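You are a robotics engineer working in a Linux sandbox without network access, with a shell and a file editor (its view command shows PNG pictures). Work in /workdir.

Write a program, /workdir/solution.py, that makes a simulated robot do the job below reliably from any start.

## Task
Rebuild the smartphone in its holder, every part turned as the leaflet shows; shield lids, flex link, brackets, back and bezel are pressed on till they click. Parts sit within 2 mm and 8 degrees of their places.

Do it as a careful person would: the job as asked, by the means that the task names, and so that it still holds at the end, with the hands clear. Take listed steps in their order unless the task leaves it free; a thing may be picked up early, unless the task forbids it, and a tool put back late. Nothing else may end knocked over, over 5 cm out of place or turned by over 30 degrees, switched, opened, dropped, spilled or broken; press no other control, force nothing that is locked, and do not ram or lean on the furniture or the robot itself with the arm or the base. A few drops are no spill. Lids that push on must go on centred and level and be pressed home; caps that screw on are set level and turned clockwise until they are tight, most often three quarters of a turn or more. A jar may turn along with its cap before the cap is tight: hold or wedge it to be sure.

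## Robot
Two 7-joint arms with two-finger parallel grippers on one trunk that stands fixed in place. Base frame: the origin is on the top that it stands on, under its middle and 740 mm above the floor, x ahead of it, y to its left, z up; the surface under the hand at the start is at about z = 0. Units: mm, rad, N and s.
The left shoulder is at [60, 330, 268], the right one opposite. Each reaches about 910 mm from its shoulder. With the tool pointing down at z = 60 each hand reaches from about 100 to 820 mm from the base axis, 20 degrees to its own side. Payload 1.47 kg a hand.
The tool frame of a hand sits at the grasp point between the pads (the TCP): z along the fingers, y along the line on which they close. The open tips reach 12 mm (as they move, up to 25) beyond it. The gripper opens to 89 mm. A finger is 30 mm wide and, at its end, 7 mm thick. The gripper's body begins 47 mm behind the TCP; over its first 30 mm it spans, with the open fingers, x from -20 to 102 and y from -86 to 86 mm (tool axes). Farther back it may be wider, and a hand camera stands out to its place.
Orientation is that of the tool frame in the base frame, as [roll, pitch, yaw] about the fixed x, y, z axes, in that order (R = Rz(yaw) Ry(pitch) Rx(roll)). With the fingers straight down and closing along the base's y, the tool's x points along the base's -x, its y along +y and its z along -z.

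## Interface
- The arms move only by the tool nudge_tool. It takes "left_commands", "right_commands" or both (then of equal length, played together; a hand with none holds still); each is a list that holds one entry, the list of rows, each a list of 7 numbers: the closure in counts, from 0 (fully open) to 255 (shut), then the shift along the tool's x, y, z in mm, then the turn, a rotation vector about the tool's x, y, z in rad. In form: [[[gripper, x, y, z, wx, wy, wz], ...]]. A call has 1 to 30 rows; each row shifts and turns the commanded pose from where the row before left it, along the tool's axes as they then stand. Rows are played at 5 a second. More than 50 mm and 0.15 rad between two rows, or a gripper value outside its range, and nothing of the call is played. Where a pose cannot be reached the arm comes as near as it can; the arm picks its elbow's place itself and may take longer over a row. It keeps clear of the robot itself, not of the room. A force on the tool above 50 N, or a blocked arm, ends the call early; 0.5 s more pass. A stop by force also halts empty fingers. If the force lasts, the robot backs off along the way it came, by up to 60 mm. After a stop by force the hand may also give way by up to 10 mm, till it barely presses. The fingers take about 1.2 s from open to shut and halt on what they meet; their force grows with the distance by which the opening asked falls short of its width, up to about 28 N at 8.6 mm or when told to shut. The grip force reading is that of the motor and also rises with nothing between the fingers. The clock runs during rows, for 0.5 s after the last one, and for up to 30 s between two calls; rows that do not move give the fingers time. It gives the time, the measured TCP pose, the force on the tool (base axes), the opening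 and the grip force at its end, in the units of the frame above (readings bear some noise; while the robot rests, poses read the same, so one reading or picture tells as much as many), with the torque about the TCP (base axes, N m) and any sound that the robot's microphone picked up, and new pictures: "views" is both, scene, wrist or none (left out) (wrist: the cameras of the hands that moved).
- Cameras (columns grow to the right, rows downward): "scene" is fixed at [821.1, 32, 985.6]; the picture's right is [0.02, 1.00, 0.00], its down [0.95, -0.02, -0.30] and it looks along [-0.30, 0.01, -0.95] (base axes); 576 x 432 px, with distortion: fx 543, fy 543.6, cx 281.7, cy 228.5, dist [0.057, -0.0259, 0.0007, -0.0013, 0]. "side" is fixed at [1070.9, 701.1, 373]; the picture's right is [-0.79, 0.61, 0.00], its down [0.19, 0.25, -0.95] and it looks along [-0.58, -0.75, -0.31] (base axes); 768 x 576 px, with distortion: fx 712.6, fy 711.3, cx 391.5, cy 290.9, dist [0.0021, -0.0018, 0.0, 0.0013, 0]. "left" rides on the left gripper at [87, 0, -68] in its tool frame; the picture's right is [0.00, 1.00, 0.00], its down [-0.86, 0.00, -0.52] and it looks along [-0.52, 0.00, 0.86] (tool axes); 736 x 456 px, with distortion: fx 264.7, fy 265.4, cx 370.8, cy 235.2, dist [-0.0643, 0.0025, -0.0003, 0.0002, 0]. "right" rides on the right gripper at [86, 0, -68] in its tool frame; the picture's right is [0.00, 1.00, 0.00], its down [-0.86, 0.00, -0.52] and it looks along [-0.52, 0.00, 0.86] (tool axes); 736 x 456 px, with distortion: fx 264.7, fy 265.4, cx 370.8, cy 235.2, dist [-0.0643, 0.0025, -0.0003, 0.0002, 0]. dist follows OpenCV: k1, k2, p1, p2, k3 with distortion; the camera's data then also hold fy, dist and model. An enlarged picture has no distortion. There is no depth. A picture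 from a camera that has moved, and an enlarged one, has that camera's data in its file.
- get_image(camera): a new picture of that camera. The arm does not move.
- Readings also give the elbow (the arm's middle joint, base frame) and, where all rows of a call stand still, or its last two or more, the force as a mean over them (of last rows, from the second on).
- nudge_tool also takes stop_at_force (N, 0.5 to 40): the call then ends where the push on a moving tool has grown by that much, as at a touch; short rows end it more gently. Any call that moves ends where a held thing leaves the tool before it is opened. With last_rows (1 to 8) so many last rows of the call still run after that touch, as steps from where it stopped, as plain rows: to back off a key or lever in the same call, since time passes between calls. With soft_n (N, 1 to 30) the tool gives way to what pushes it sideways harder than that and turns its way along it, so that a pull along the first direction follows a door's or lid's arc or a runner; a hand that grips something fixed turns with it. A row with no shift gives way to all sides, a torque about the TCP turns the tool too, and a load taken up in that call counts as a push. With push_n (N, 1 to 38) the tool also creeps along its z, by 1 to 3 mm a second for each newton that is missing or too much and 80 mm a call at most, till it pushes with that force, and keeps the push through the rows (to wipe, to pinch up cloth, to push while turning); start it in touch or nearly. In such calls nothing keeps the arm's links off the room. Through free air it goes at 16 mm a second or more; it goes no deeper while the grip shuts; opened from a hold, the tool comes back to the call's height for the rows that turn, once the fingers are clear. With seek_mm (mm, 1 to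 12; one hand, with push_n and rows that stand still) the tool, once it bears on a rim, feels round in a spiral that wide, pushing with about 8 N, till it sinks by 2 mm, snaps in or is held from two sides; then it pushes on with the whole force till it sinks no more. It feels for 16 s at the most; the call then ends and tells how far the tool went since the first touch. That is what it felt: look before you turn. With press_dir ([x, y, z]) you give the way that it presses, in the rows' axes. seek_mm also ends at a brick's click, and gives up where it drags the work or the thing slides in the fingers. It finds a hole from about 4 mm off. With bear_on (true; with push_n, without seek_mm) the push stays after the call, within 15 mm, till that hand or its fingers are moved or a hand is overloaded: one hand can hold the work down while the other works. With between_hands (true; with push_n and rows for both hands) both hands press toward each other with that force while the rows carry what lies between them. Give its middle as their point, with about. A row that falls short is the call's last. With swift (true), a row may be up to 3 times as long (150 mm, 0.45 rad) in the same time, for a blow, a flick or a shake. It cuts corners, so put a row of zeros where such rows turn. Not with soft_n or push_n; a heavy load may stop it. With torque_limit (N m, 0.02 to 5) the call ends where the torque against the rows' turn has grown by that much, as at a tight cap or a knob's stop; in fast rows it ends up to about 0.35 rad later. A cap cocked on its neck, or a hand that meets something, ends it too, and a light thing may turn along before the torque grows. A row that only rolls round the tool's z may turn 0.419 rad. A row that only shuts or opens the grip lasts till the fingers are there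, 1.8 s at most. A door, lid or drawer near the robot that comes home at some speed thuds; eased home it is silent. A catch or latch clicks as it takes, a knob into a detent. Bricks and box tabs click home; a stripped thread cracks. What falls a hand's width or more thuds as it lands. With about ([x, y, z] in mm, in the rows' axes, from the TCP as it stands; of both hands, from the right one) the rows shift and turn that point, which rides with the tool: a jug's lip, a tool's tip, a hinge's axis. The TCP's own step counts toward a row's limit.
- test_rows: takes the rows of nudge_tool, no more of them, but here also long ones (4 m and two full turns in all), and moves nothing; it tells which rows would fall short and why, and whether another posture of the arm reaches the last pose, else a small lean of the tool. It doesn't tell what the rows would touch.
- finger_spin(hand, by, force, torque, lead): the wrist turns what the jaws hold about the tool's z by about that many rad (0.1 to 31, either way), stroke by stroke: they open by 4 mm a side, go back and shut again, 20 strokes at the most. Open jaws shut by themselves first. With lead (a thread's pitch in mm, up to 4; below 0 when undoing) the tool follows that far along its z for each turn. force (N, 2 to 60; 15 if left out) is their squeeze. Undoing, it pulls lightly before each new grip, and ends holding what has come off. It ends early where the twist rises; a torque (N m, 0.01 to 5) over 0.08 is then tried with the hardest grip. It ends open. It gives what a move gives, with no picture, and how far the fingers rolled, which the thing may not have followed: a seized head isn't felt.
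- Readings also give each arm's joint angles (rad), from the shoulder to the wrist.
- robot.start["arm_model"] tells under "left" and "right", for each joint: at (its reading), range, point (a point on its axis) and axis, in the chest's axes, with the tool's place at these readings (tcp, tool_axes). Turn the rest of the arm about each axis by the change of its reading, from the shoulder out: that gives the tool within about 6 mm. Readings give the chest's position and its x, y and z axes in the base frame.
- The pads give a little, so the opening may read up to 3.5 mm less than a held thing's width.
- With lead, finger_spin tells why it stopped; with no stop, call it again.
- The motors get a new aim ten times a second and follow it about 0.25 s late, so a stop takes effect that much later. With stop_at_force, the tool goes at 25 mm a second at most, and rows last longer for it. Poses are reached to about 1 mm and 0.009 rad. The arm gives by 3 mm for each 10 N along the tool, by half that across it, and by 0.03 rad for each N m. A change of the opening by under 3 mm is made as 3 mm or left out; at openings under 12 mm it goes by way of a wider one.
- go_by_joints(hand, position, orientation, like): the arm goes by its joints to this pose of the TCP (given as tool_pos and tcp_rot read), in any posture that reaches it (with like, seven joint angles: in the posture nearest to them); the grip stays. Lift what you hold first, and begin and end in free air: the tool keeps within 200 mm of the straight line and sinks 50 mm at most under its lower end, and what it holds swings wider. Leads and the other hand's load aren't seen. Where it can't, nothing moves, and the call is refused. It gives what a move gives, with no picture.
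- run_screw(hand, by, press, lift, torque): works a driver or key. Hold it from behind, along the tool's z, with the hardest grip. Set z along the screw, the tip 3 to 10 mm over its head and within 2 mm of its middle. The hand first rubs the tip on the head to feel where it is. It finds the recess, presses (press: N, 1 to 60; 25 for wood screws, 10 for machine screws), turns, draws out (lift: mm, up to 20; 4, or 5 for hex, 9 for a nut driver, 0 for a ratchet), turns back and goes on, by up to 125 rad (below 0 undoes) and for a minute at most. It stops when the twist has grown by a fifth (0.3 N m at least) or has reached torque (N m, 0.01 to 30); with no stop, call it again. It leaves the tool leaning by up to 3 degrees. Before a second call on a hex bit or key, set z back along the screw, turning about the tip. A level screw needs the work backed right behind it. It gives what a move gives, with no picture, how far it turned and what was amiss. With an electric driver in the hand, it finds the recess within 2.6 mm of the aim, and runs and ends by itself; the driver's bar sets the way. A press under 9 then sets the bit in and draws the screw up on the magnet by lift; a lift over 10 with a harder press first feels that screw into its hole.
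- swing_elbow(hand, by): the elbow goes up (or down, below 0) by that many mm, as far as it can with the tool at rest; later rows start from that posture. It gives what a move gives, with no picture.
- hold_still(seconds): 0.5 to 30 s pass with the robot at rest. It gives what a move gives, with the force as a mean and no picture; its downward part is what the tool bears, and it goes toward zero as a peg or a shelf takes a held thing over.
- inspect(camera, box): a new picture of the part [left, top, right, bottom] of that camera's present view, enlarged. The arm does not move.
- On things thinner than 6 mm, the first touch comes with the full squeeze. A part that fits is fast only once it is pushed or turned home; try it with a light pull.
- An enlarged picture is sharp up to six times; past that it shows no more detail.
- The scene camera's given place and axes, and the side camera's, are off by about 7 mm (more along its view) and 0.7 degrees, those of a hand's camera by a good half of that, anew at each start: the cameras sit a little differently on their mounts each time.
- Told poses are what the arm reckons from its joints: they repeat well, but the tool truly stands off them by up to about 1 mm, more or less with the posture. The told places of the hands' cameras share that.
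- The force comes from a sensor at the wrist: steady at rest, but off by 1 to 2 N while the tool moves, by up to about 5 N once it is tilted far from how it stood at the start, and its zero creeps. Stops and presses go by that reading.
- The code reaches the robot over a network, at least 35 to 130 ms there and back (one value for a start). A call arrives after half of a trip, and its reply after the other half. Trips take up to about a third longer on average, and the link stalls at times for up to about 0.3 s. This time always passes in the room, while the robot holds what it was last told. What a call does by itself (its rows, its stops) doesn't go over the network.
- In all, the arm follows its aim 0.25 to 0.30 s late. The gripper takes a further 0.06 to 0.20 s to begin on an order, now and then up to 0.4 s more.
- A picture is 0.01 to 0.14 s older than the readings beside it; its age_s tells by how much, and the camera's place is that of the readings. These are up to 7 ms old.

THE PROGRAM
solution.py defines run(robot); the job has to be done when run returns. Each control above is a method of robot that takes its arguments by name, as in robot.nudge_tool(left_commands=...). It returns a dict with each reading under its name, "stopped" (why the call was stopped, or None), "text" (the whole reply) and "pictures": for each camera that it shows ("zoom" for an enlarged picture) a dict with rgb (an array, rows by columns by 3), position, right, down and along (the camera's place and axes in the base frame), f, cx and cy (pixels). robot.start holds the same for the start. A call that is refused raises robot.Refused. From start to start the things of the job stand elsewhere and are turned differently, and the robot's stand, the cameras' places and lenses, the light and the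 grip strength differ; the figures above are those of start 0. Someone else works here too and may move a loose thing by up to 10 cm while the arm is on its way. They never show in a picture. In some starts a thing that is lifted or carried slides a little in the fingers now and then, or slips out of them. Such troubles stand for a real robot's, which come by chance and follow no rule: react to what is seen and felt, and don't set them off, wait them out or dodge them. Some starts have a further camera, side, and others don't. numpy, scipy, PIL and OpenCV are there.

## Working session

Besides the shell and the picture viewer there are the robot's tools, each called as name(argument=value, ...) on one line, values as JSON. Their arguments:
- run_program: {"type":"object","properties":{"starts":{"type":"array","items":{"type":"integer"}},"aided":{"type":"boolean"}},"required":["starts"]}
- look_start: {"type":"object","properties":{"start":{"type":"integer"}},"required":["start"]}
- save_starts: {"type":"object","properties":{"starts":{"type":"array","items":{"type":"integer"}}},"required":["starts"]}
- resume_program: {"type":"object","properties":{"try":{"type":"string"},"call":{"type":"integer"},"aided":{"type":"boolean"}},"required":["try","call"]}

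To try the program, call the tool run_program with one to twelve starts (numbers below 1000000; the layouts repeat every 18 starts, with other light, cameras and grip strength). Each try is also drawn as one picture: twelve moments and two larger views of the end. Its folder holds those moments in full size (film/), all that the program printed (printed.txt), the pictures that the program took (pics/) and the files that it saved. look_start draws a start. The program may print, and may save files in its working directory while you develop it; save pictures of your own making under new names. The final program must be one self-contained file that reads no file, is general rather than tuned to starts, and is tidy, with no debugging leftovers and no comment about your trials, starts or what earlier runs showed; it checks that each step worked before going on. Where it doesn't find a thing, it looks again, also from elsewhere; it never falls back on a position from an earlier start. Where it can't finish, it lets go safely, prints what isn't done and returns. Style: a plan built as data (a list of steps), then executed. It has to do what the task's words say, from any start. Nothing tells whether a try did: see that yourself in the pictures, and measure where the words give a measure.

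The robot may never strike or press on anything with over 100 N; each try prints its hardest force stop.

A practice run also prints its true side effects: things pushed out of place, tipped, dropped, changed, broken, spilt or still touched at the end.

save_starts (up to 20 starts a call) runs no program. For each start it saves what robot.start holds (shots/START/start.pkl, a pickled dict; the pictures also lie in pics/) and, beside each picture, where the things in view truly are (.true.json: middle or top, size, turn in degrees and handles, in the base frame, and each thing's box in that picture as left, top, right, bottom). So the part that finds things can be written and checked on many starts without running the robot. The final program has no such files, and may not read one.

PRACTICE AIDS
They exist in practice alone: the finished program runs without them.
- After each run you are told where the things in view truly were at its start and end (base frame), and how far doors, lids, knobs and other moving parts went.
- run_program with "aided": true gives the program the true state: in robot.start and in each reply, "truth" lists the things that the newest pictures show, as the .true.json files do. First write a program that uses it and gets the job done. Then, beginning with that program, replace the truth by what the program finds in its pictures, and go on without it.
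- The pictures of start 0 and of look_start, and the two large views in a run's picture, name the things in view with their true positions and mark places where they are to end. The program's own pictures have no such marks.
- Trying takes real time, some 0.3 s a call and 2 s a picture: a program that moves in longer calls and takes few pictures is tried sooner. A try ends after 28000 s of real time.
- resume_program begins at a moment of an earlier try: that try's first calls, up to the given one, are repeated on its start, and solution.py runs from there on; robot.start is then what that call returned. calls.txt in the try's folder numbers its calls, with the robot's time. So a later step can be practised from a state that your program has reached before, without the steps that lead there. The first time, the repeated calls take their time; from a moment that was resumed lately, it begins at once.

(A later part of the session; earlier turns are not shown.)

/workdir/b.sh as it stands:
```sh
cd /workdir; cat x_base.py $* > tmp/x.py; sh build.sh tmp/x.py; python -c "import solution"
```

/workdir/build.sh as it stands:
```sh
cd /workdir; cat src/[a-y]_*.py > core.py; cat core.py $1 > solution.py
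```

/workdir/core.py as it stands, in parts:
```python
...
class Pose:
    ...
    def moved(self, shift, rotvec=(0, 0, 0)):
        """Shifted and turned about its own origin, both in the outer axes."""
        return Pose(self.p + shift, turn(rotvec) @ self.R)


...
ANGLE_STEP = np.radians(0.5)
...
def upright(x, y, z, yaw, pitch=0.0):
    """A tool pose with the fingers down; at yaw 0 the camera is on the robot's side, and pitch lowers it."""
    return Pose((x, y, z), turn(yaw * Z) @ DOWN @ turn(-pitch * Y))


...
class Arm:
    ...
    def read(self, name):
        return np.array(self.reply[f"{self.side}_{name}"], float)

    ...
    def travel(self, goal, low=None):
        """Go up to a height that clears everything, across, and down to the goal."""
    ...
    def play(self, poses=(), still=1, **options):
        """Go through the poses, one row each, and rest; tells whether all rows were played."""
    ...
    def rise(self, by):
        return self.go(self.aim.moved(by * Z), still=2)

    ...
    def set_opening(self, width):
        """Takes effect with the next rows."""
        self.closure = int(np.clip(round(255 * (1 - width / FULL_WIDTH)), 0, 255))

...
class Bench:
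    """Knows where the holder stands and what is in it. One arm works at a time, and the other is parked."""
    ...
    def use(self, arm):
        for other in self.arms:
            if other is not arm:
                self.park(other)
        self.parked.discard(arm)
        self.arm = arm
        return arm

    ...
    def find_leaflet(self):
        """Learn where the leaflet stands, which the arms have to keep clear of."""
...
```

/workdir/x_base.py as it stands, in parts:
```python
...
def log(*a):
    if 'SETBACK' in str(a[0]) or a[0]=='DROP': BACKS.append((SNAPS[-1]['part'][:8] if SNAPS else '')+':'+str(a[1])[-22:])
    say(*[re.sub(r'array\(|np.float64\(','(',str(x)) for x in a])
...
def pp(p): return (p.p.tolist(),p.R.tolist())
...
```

View /workdir/tmp/a.png

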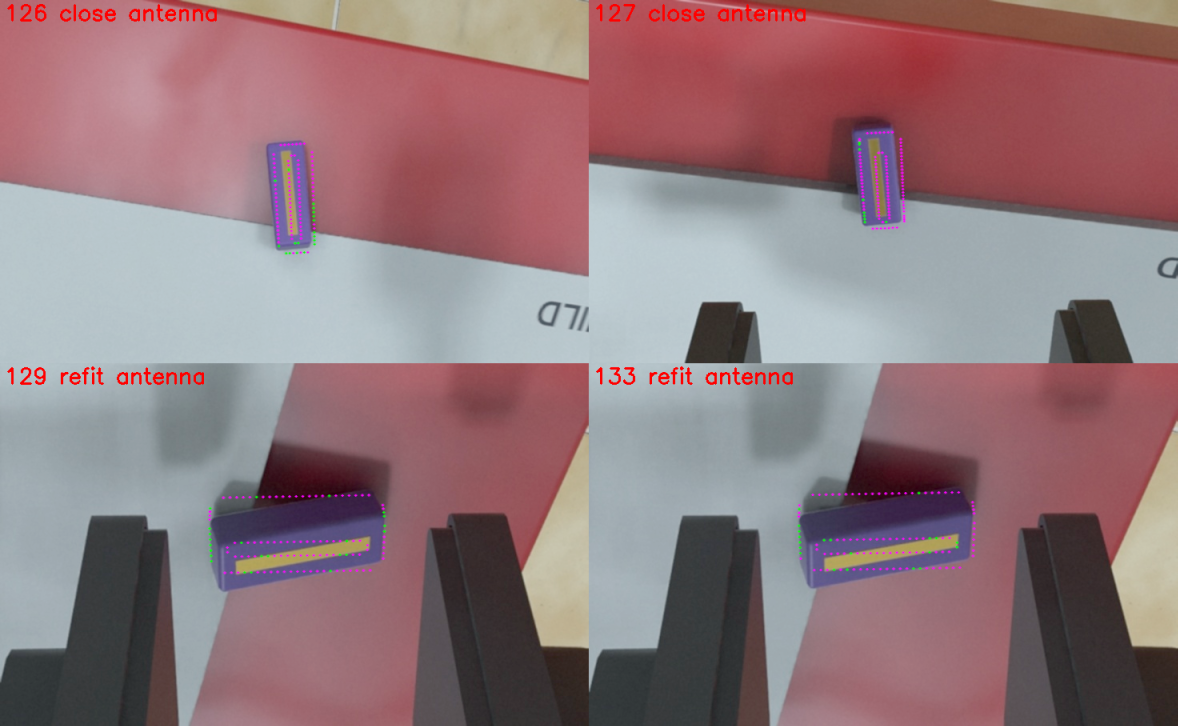

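```bash
cd /workdir; awk '/== main board/{f=1} f' runs/037_start43/log.txt | grep -E "steer|down|== " | head -42 | cut -c1-120; python - <<'E'
import re,glob,numpy as np
for f in sorted(glob.glob('/workdir/runs/037_*/log.txt')):
    t=open(f).read()
    st=np.array([[float(x) for x in m.split()] for m in re.findall(r'steered \[([^\]]*)\]',t)])
    n=len(re.findall(r'steer ',t)); e=np.abs(st[:,:2]).max(1)
    print(f[-10:-8],len(st),n,'err>0.3:',(e>.3).sum(),'>0.5:',(e>.5).sum())
E
```

```text
== main board 1083.4
[209]     steer 0.76 0.17 [-1.  1. -5.] [-1. -1.  0.]
     steer 0.34 0.14 [ 1.  0. -0.] [-1.  3.  0.]
     steer 0.69 0.11 [ 0. -1. -0.] [2. 1. 0.]
     steer 0.37 0.08 [ 0. -0. -0.] [2. 0. 0.]
     steer 0.36 0.1 [-1.  1.  0.] [-3. -3.  0.]
  steered [0.29 0.32 3.39] [-0.   0.5  0. ]
     down [0.43 0.02 2.29] 0.44 2.0
     steer 0.41 0.11 [ 0. -1.  1.] [ 3. -1.  0.]
     steer 0.17 0.09 [-0.  0. -1.] [ 0. -1.  0.]
     steer 0.13 0.09 [-0.  0. -0.] [-1.  0.  0.]
  steered [ 0.12 -0.05  3.73] [-0.7 -1.1  0. ]
     down [ 0.27 -0.    2.84] 0.28 2.5
== battery 1158.4
[223]     steer 0.47 0.1 [ 0.  0. -5.] [0. 2. 0.]
     steer 0.46 0.16 [-0.  0.  0.] [ 1. -2.  0.]
     steer 0.33 0.19 [0. 0. 1.] [1. 0. 0.]
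     steer 0.71 0.17 [-0.  0. -1.] [-3.  1.  0.]
     steer 0.52 0.15 [-1. -0.  0.] [ 1. -2.  0.]
  steered [-0.3   0.75  4.64] [-0.7 -0.1  0.2]
     down [-0.3   0.75  4.64] 0.81 0.0
     steer 0.71 0.16 [ 1. -0. -2.] [1. 2. 0.]
     steer 0.21 0.18 [-0.  0. -0.] [-1. -1.  0.]
  steered [0.13 0.14 4.93] [ 0.4 -0.4  0.2]
     down [0.13 0.14 4.93] 0.21 0.0
== small shield lid 1211.9
[235]     steer 0.45 0.04 [-0. -0. -6.] [2. 2. 0.]
     steer 0.42 0.09 [-1.  0.  1.] [-1. -3.  0.]
     steer 0.66 0.07 [-0. -0.  0.] [ 0. -3.  0.]
     steer 0.17 0.06 [ 1. -0. -0.] [0. 5. 0.]
     steer 0.65 0.09 [-1. -0.  0.] [-1. -2.  0.]
  steered [0.2  0.68 3.79] [-0.6 -0.1 -0.1]
     down [ 0.09 -0.1   3.59] 0.11 2.2
== small shield lid 1286.3
== small shield lid 1309.4
== small shield lid 1329.2
== small shield lid 1374.9
== small shield lid 1396.1
== small shield lid 1417.6
== small shield lid 1438.5
== small shield lid 1460.6
== small shield lid 1481.1
37 48 202 err>0.3: 16 >0.5: 10
38 37 158 err>0.3: 12 >0.5: 5
39 21 90 err>0.3: 8 >0.5: 6
41 37 164 err>0.3: 15 >0.5: 10
43 17 74 err>0.3: 6 >0.5: 3
44 35 157 err>0.3: 12 >0.5: 4
45 47 214 err>0.3: 26 >0.5: 17
46 5 20 err>0.3: 0 >0.5: 0
47 38 156 err>0.3: 9 >0.5: 3
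48 39 151 err>0.3: 12 >0.5: 6
50 40 150 err>0.3: 3 >0.5: 1
52 38 165 err>0.3: 16 >0.5: 6
```

```bash
cd /workdir; cat > tmp/x_exp.py <<'E'
def real_run(robot):
    rng=np.random.default_rng(1); D=[]
    bench=Bench(robot); bench.find_leaflet()
    for arm,(x,y,yaw) in zip(bench.arms,((540,60,np.pi+.5),(450,-40,np.pi/2+.8))):
        bench.use(arm); arm.set_opening(15)
        arm.travel(upright(x,y,100,yaw)); base=arm.aim
        def rec(mode): D.append((arm.side,mode,pp(arm.aim),pp(arm.pose),arm.read('force').tolist()))
        def target(): return base.moved((*rng.integers(-1,2,2),0),np.r_[rng.integers(-2,3,2),rng.integers(-1,2)]*ANGLE_STEP)
        for _ in range(24): arm.play([target()],still=2); rec('direct')
        for _ in range(12): arm.play([target()],still=6); rec('long')
        for _ in range(24): t=target(); arm.play([t.moved(4*Z),t.moved(4*Z),t],still=2); rec('lift4')
        for _ in range(16):
            t=target(); arm.play([t.moved(6*Z),t.moved(6*Z),t.moved(4*Z),t.moved(2*Z),t.moved(1*Z),t],still=2); rec('slow')
            if _<6:
                for k in range(4): arm.rise(-1); rec(f'down{k}')
    pickle.dump(D,open('exp.pkl','wb'))
E
sh b.sh tmp/x_exp.py
```

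```text
(no output)
```

run_program(starts=[43])

```text
start 43: the program ran to its end; ended at 335 s after 211 calls; force stops 0; side effects: none; picture: runs/038_start43/film.png
truly, at the start (base frame, mm): clamped phone frame middle [485.0, 100.0, 18.0], turned 90.0 degrees; main camera middle [622.0, -48.0, 7.0], turned -103.0 degrees; wide camera middle [360.0, 144.0, 7.0], turned -90.0 degrees; front camera middle [636.0, -119.0, 7.0], turned 37.0 degrees; earpiece middle [619.0, 70.0, 7.0], turned 36.0 degrees; ringer module middle [385.0, 13.0, 7.0], turned -21.0 degrees; headphone jack middle [688.0, 181.0, 3.0], turned 167.0 degrees; vibration unit middle [358.0, 357.0, 7.0], turned 177.0 degrees; antenna module middle [467.0, -4.0, 7.0], turned 104.0 degrees; fingerprint sensor middle [408.0, -133.0, 7.0], turned -37.0 degrees; green main board middle [530.0, -70.0, 15.0], turned 90.0 degrees; blue charging board middle [546.0, 240.0, 16.0], turned 90.0 degrees; smartphone battery middle [565.0, -170.0, 16.0], turned 90.0 degrees; large shield lid middle [610.0, -30.0, 15.0], turned 89.0 degrees; small shield lid middle [610.0, -90.0, 15.0], turned 90.0 degrees; main flex link middle [480.0, 310.0, 14.0], turned 90.0 degrees
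truly, at the end (base frame, mm): clamped phone frame middle [485.0, 100.0, 18.0], turned 90.0 degrees; main camera middle [622.0, -48.0, 7.0], turned -103.0 degrees; wide camera middle [360.0, 144.0, 7.0], turned -90.0 degrees; front camera middle [636.0, -119.0, 7.0], turned 37.0 degrees; earpiece middle [619.0, 70.0, 7.0], turned 36.0 degrees; ringer module middle [385.0, 13.0, 7.0], turned -21.0 degrees; headphone jack middle [688.0, 181.0, 3.0], turned 167.0 degrees; vibration unit middle [358.0, 357.0, 7.0], turned 177.0 degrees; antenna module middle [467.0, -4.0, 7.0], turned 104.0 degrees; fingerprint sensor middle [408.0, -133.0, 7.0], turned -37.0 degrees; green main board middle [530.0, -70.0, 15.0], turned 90.0 degrees; blue charging board middle [546.0, 240.0, 16.0], turned 90.0 degrees; smartphone battery middle [565.0, -170.0, 16.0], turned 90.0 degrees; large shield lid middle [610.0, -30.0, 15.0], turned 89.0 degrees; small shield lid middle [610.0, -90.0, 15.0], turned 90.0 degrees; main flex link middle [480.0, 310.0, 14.0], turned 90.0 degrees
real | 242 | cpu | 3 | 0 | setbacks
```

```bash
cd /workdir && wc -l src/*.py && cat b.sh && ls
```

```text
   174 src/a_geom.py
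   254 src/b_model.py
   155 src/c_parts.py
    63 src/d_0kin.py
   249 src/d_arm.py
   210 src/e_sight.py
   116 src/f_grasp.py
   199 src/g_bench.py
   167 src/h_stock.py
   366 src/i_job.py
    66 src/j_plan.py
  2019 total
cd /workdir; cat x_base.py $* > tmp/x.py; sh build.sh tmp/x.py; python -c "import solution"
b.sh
build.sh
core.py
dev.py
dv.py
e1.py
ed.py
fit_cal.py
fit_frame.py
lg.sh
lib0.py
lv.py
m_cal.py
m_leaf.py
m_parts.py
m_parts2.py
m_parts3.py
mkres.py
old
pics
runs
shots
solution.py
src
start0
sv.py
t1.py
t2.py
t_seat.py
tmp
x_all.py
x_base.py
x_cal.py
x_cap.py
x_cfg.py
x_drop.py
x_grip.py
x_ins.py
x_lean.py
x_lib.py
x_none.py
x_probe.py
x_rel.py
x_resume.py
x_sur.py
```

```bash
cd /workdir && cat src/d_arm.py
```

```text
# ---------------------------------------------------------------- an arm and its hand

DOWN = np.diag([-1.0, 1.0, -1.0])
FULL_WIDTH, TIP_THICKNESS, WRIST_LENGTH, REACH = 88.8, 5.7, 247.0, 705.0
ANGLE_STEP = np.radians(0.5)
SWIVELS = (0, -0.3, -0.6, 0.3, -0.9, 0.6, -1.2)
SAFE_HEIGHT, SAFE_ROOM = 52.0, 18.0


def tip_length(width):
    """How far the finger tips reach beyond the TCP; the fingers swing on 55 mm links."""
    return np.sqrt(55 ** 2 - (width / 2 - 8.94) ** 2) - 30.04


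def upright(x, y, z, yaw, pitch=0.0):
    """A tool pose with the fingers down; at yaw 0 the camera is on the robot's side, and pitch lowers it."""
    return Pose((x, y, z), turn(yaw * Z) @ DOWN @ turn(-pitch * Y))


def heading(tool):
    return np.arctan2(-tool.R[0, 1], tool.R[1, 1])


def lowest(tool):
    """The height of the hand's lowest point."""
    return min(tool([(-16, 0, 25), (16, 0, 25)])[:, 2].min(), np.min(tool(HAND[:, :3])[:, 2] - HAND[:, 3]))


def raised(tool):
    """The pose, lifted where needed to clear everything on the table."""
    return tool.moved(max(0, SAFE_HEIGHT - lowest(tool)) * Z)


def finger_blocks(tool, width):
    tip = tip_length(width)
    return [block(tool, (-x, s * (width / 2 + y0), tip - z0), (x, s * (width / 2 + y1), tip - z1))
            for s in SIGNS for x, y0, y1, z0, z1 in ((15, 0, 7, 0, 45), (8, 7, 13, 7.5, 45), (12, 0, 28, 40, 70))]


def finger_soles(width, spread_by=0.0):
    """Points on the lower faces of the fingers and their ribs (tool axes), swept as they open by spread_by."""
    faces = [(16, 0, 7, 0), (8, 7, 13, 7.5), (16, 0, 7, 8), (16, 0, 7, 16)]
    return np.array([(x, s * (width / 2 + y), tip_length(width) - up)
                     for s in SIGNS for half, near, far, up in faces for x in np.linspace(-half, half, 21)
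                     for y in np.linspace(near, far + spread_by / 2, 6 if up < 8 else 2)])


def nearest_on(line, pose):
    """The pose on a chain of rows that is nearest to the given one."""
    between = [a.moved(t * (b.p - a.p), t * rotvec_of(b.R @ a.R.T))
               for a, b in zip(line, line[1:]) for t in np.linspace(0, 1, 41)]
    return min(between, key=lambda q: np.linalg.norm(q.p - pose.p) + 30 * np.linalg.norm(q.R - pose.R))


class Arm:
    """One arm: keeps the commanded pose, plans its moves, and takes pictures with the hand's camera."""

    def __init__(self, robot, side):
        self.robot, self.side, self.reply = robot, side, robot.start
        self.chain = Chain(robot.start, side)
        self.shoulder, self.sign = self.chain.shoulder, self.chain.sign
        self.aim, self.closure, self.heard = self.pose, 0, False
        self.lens = robot.start["pictures"][side]
        axes = Rotation.from_matrix(np.column_stack([self.lens[k] for k in ("right", "down", "along")]))
        self.camera = self.pose.inv @ Pose(self.lens["position"], axes.as_matrix())
        self.zoom, self.tip_error = 1.0, 0.0
        self.leaflet = None

    def read(self, name):
        return np.array(self.reply[f"{self.side}_{name}"], float)

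    @property
    def pose(self):
        return Pose(self.read("tool_pos"), Rotation.from_euler("xyz", self.read("tcp_rot")).as_matrix())

    @property
    def width(self):
        return float(self.read("width"))

    @property
    def holding(self):
        return self.read("grip_force") > 6 and self.width > 2

    @property
    def tip_height(self):
        return self.pose((0, 0, tip_length(self.width) + self.tip_error))[2]

    def outward(self, place):
        """The yaw at which the last joint is in the middle of its range, with the camera on the far side."""
        return np.arctan2(*(place - self.shoulder)[1::-1]) + np.pi

    def stretch(self, tool):
        """By how many mm a tool pose lies beyond the arm's reach."""
        return np.linalg.norm(tool((0, 0, -WRIST_LENGTH)) - self.shoulder) - REACH

    def crowding(self, joints):
        """A cost for coming near the leaflet."""
        return (max(0, SAFE_ROOM - self.chain.room(joints, self.leaflet)) / 10) ** 2 if self.leaflet else 0.0

    def postures(self, tool):
        """The joint angles that reach a tool pose on the arm's own side of the table, each after its cost."""
        stretch = self.stretch(tool)
        for swivel in SWIVELS if stretch < 0 and tool.p[1] * self.sign > -220 else ():
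            joints = self.chain.solve(tool, swivel)
            if joints is not None and self.chain.under_wrist(joints) > SAFE_HEIGHT:
                yield (self.crowding(joints) + 0.3 * abs(swivel) + max(0, abs(joints[6]) - 2.1) ** 2
                       + max(0, stretch + 60) / 100), joints

    def strain(self, tool):
        """The cost of the best posture for a tool pose; it is infinite out of reach."""
        best = np.inf
        for cost, joints in self.postures(tool):
            best = min(best, cost)
            if not self.crowding(joints):
                break
        return best

    def route(self, start, end):
        """The cost and the stops of a way between two postures that neither sags nor brushes the leaflet."""
        floor = min(SAFE_HEIGHT, *(lowest(self.chain.tool(q)) for q in (start, end))) - 4
        back, middle = np.array([0, -0.12, 0, 0, 0, 0.12, 0]), (start + end) / 2
        shoulder_first = np.r_[end[0], start[1:]]
        found = []
        for vias in ([], [middle + back], [middle + 2 * back], [middle + 3.5 * back],
                     [start + 3 * back, end + 3 * back], [shoulder_first + back]):
            stops = [start, *vias, end]
            line = [a + t * (b - a) for a, b in zip(stops, stops[1:]) for t in np.arange(1, 11) / 10]
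            sag = max(0, floor - min(min(lowest(self.chain.tool(q)), self.chain.under_wrist(q)) for q in line))
            found.append((max(map(self.crowding, line)) + sag + 0.2 * len(vias), stops[1:]))
            if found[-1][0] <= self.crowding(end) + 0.4:
                break
        return min(found, key=lambda item: item[0])

    def jump(self, goal, low):
        """Go by the joints to the goal, in a posture that also suits the pose low that is to follow."""
        start, ways = self.read("joint angles"), []
        for cost, joints in sorted(self.postures(low), key=lambda item: item[0]):
            end = self.chain.solve(goal, joints[2])
            if end is not None and (len(ways) < 2 or cost < min(way[0] for way in ways)):
                detour, stops = self.route(start, end)
                ways.append((cost + detour, stops))
        for _, stops in sorted(ways, key=lambda way: way[0]):
            if _ > 1.5: log('   jump cost', round(_, 1), stops, goal.p)  # DEV
            try:
                for joints in stops:
                    tool = goal if joints is stops[-1] else self.chain.tool(joints)
                    self.note(self.robot.go_by_joints(
                        hand=self.side, position=tool.p.tolist(), like=joints.tolist(),
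                        orientation=Rotation.from_matrix(tool.R).as_euler("xyz").tolist()))
                    self.aim = self.pose if self.reply["stopped"] else tool
                    if self.reply["stopped"]:
                        return False
                if np.abs(self.read("joint angles") - joints).max() > 0.25: log('   posture off', self.read("joint angles"), joints)  # DEV
                return True
            except self.robot.Refused:
                log('   refused', sys.exc_info()[1], start, stops)  # DEV
                continue
        raise Setback(f"the {self.side} arm has no way there")

    def travel(self, goal, low=None):
        """Go up to a height that clears everything, across, and down to the goal."""
        start, end = raised(self.aim), raised(goal)
        if np.linalg.norm(end.p - start.p) < 45 and np.linalg.norm(end.R - start.R) < 0.3:
            arrived = self.go(start, end, goal, still=2)
        else:
            arrived = ((start.p[2] - self.aim.p[2] < 1 or self.go(start, still=0))
                       and self.jump(end, low or goal) and self.go(goal, still=2))
        if not arrived:
            raise Setback(f"the {self.side} arm was stopped: {self.reply['stopped']}")

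    def note(self, reply):
        self.reply = reply
        self.heard |= "snap" in reply["text"]
        odd(reply)  # DEV

    def play(self, poses=(), still=1, **options):
        """Go through the poses, one row each, and rest; tells whether all rows were played."""
        poses = [*poses] or [self.aim]
        poses += poses[-1:] * still
        for i in range(0, len(poses), 30):
            rows, line = [], [self.aim, *poses[i:i + 30]]
            for pose in poses[i:i + 30]:
                step, self.aim = self.aim.inv @ pose, pose
                rows.append([self.closure, *step.p.tolist(), *rotvec_of(step.R).tolist()])
            self.note(self.robot.nudge_tool(**{f"{self.side}_commands": [rows]}, **options))
            if self.reply["stopped"]:
                self.aim = self.pose if "now the measured" in self.reply["text"] else nearest_on(line, self.pose)
                return False
        return True

    def go(self, *goals, stride=30.0, still=1, **options):
        """Go in straight lines through the goals."""
        poses = []
        for start, goal in zip((self.aim, *goals), goals):
            shift, rotvec = goal.p - start.p, rotvec_of(goal.R @ start.R.T)
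            count = np.ceil(max(np.linalg.norm(shift) / stride, np.linalg.norm(rotvec) / 0.14) - 1e-6)
            poses += [start.moved(t * shift, t * rotvec) for t in np.arange(1, count + 1) / max(count, 1)]
        return self.play(poses, still, **options)

    def rise(self, by):
        return self.go(self.aim.moved(by * Z), still=2)

    def feel(self, by, force=2.5, stride=2.0):
        """Go down till something is met, and stay in touch with it; tells whether anything was."""
        if self.go(self.aim.moved(-by * Z), stride=stride, still=0, stop_at_force=force):
            return False
        self.rise(-1)
        return True

    def set_opening(self, width):
        """Takes effect with the next rows."""
        self.closure = int(np.clip(round(255 * (1 - width / FULL_WIDTH)), 0, 255))

    def grip(self, width):
        """Move the fingers to an opening and let them come to rest."""
        self.set_opening(width)
        self.play(still=0)
        self.play(still=2)

    def viewpoint(self, target, yaw, distance, slant, pitch=0.0):
        """A tool pose within reach whose camera sees the target, slant rad ahead of straight down."""
        tool = upright(0, 0, 0, yaw, pitch)
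        sight = turn(yaw * Z) @ (np.sin(slant), 0, -np.cos(slant))
        tool = raised(tool.moved(target - distance * sight - (tool @ self.camera).p))
        while self.stretch(tool) > -15:
            tool = tool.moved(5 * unit((self.shoulder - tool.p) * (1, 1, 0)))
        return tool

    def face(self, target, yaws, distance, slant, pitch=0.0):
        """Go to a viewpoint at the first of the yaws that comes easily."""
        tools = [self.viewpoint(target, yaw, distance, slant, pitch) for yaw in yaws]
        self.travel(tools[np.argmin([self.strain(tool) + 0.25 * rank for rank, tool in enumerate(tools)])])

    def look(self, points, margin=10.0):
        """An enlarged picture of the room around the points."""
        q = (self.pose @ self.camera).inv(np.atleast_2d(points))
        pixels = (self.lens["cx"], self.lens["cy"]) + self.lens["f"] * q[:, :2] / np.maximum(q[:, 2:], 10)
        size = np.array(self.lens["rgb"].shape[1::-1])
        need = np.ptp(pixels, axis=0) + 2 * margin * self.lens["f"] / max(q[:, 2].min(), 10)
        half = size / 2 * np.clip(np.max(need / size), 1 / 6, 1)
        middle = np.clip((pixels.min(0) + pixels.max(0)) / 2, half, size - half)
        box = [int(round(v)) for v in (*(middle - half), *(middle + half))]
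        picture = self.robot.inspect(camera=self.side, box=box)["pictures"]["zoom"]
        return View(picture, self.pose, self.camera, self.zoom, finger_blocks(self.pose, self.width))

    def look_at(self, shape, pose, margin=12.0):
        return self.look(shape.bounds(pose).corners(), margin)
```

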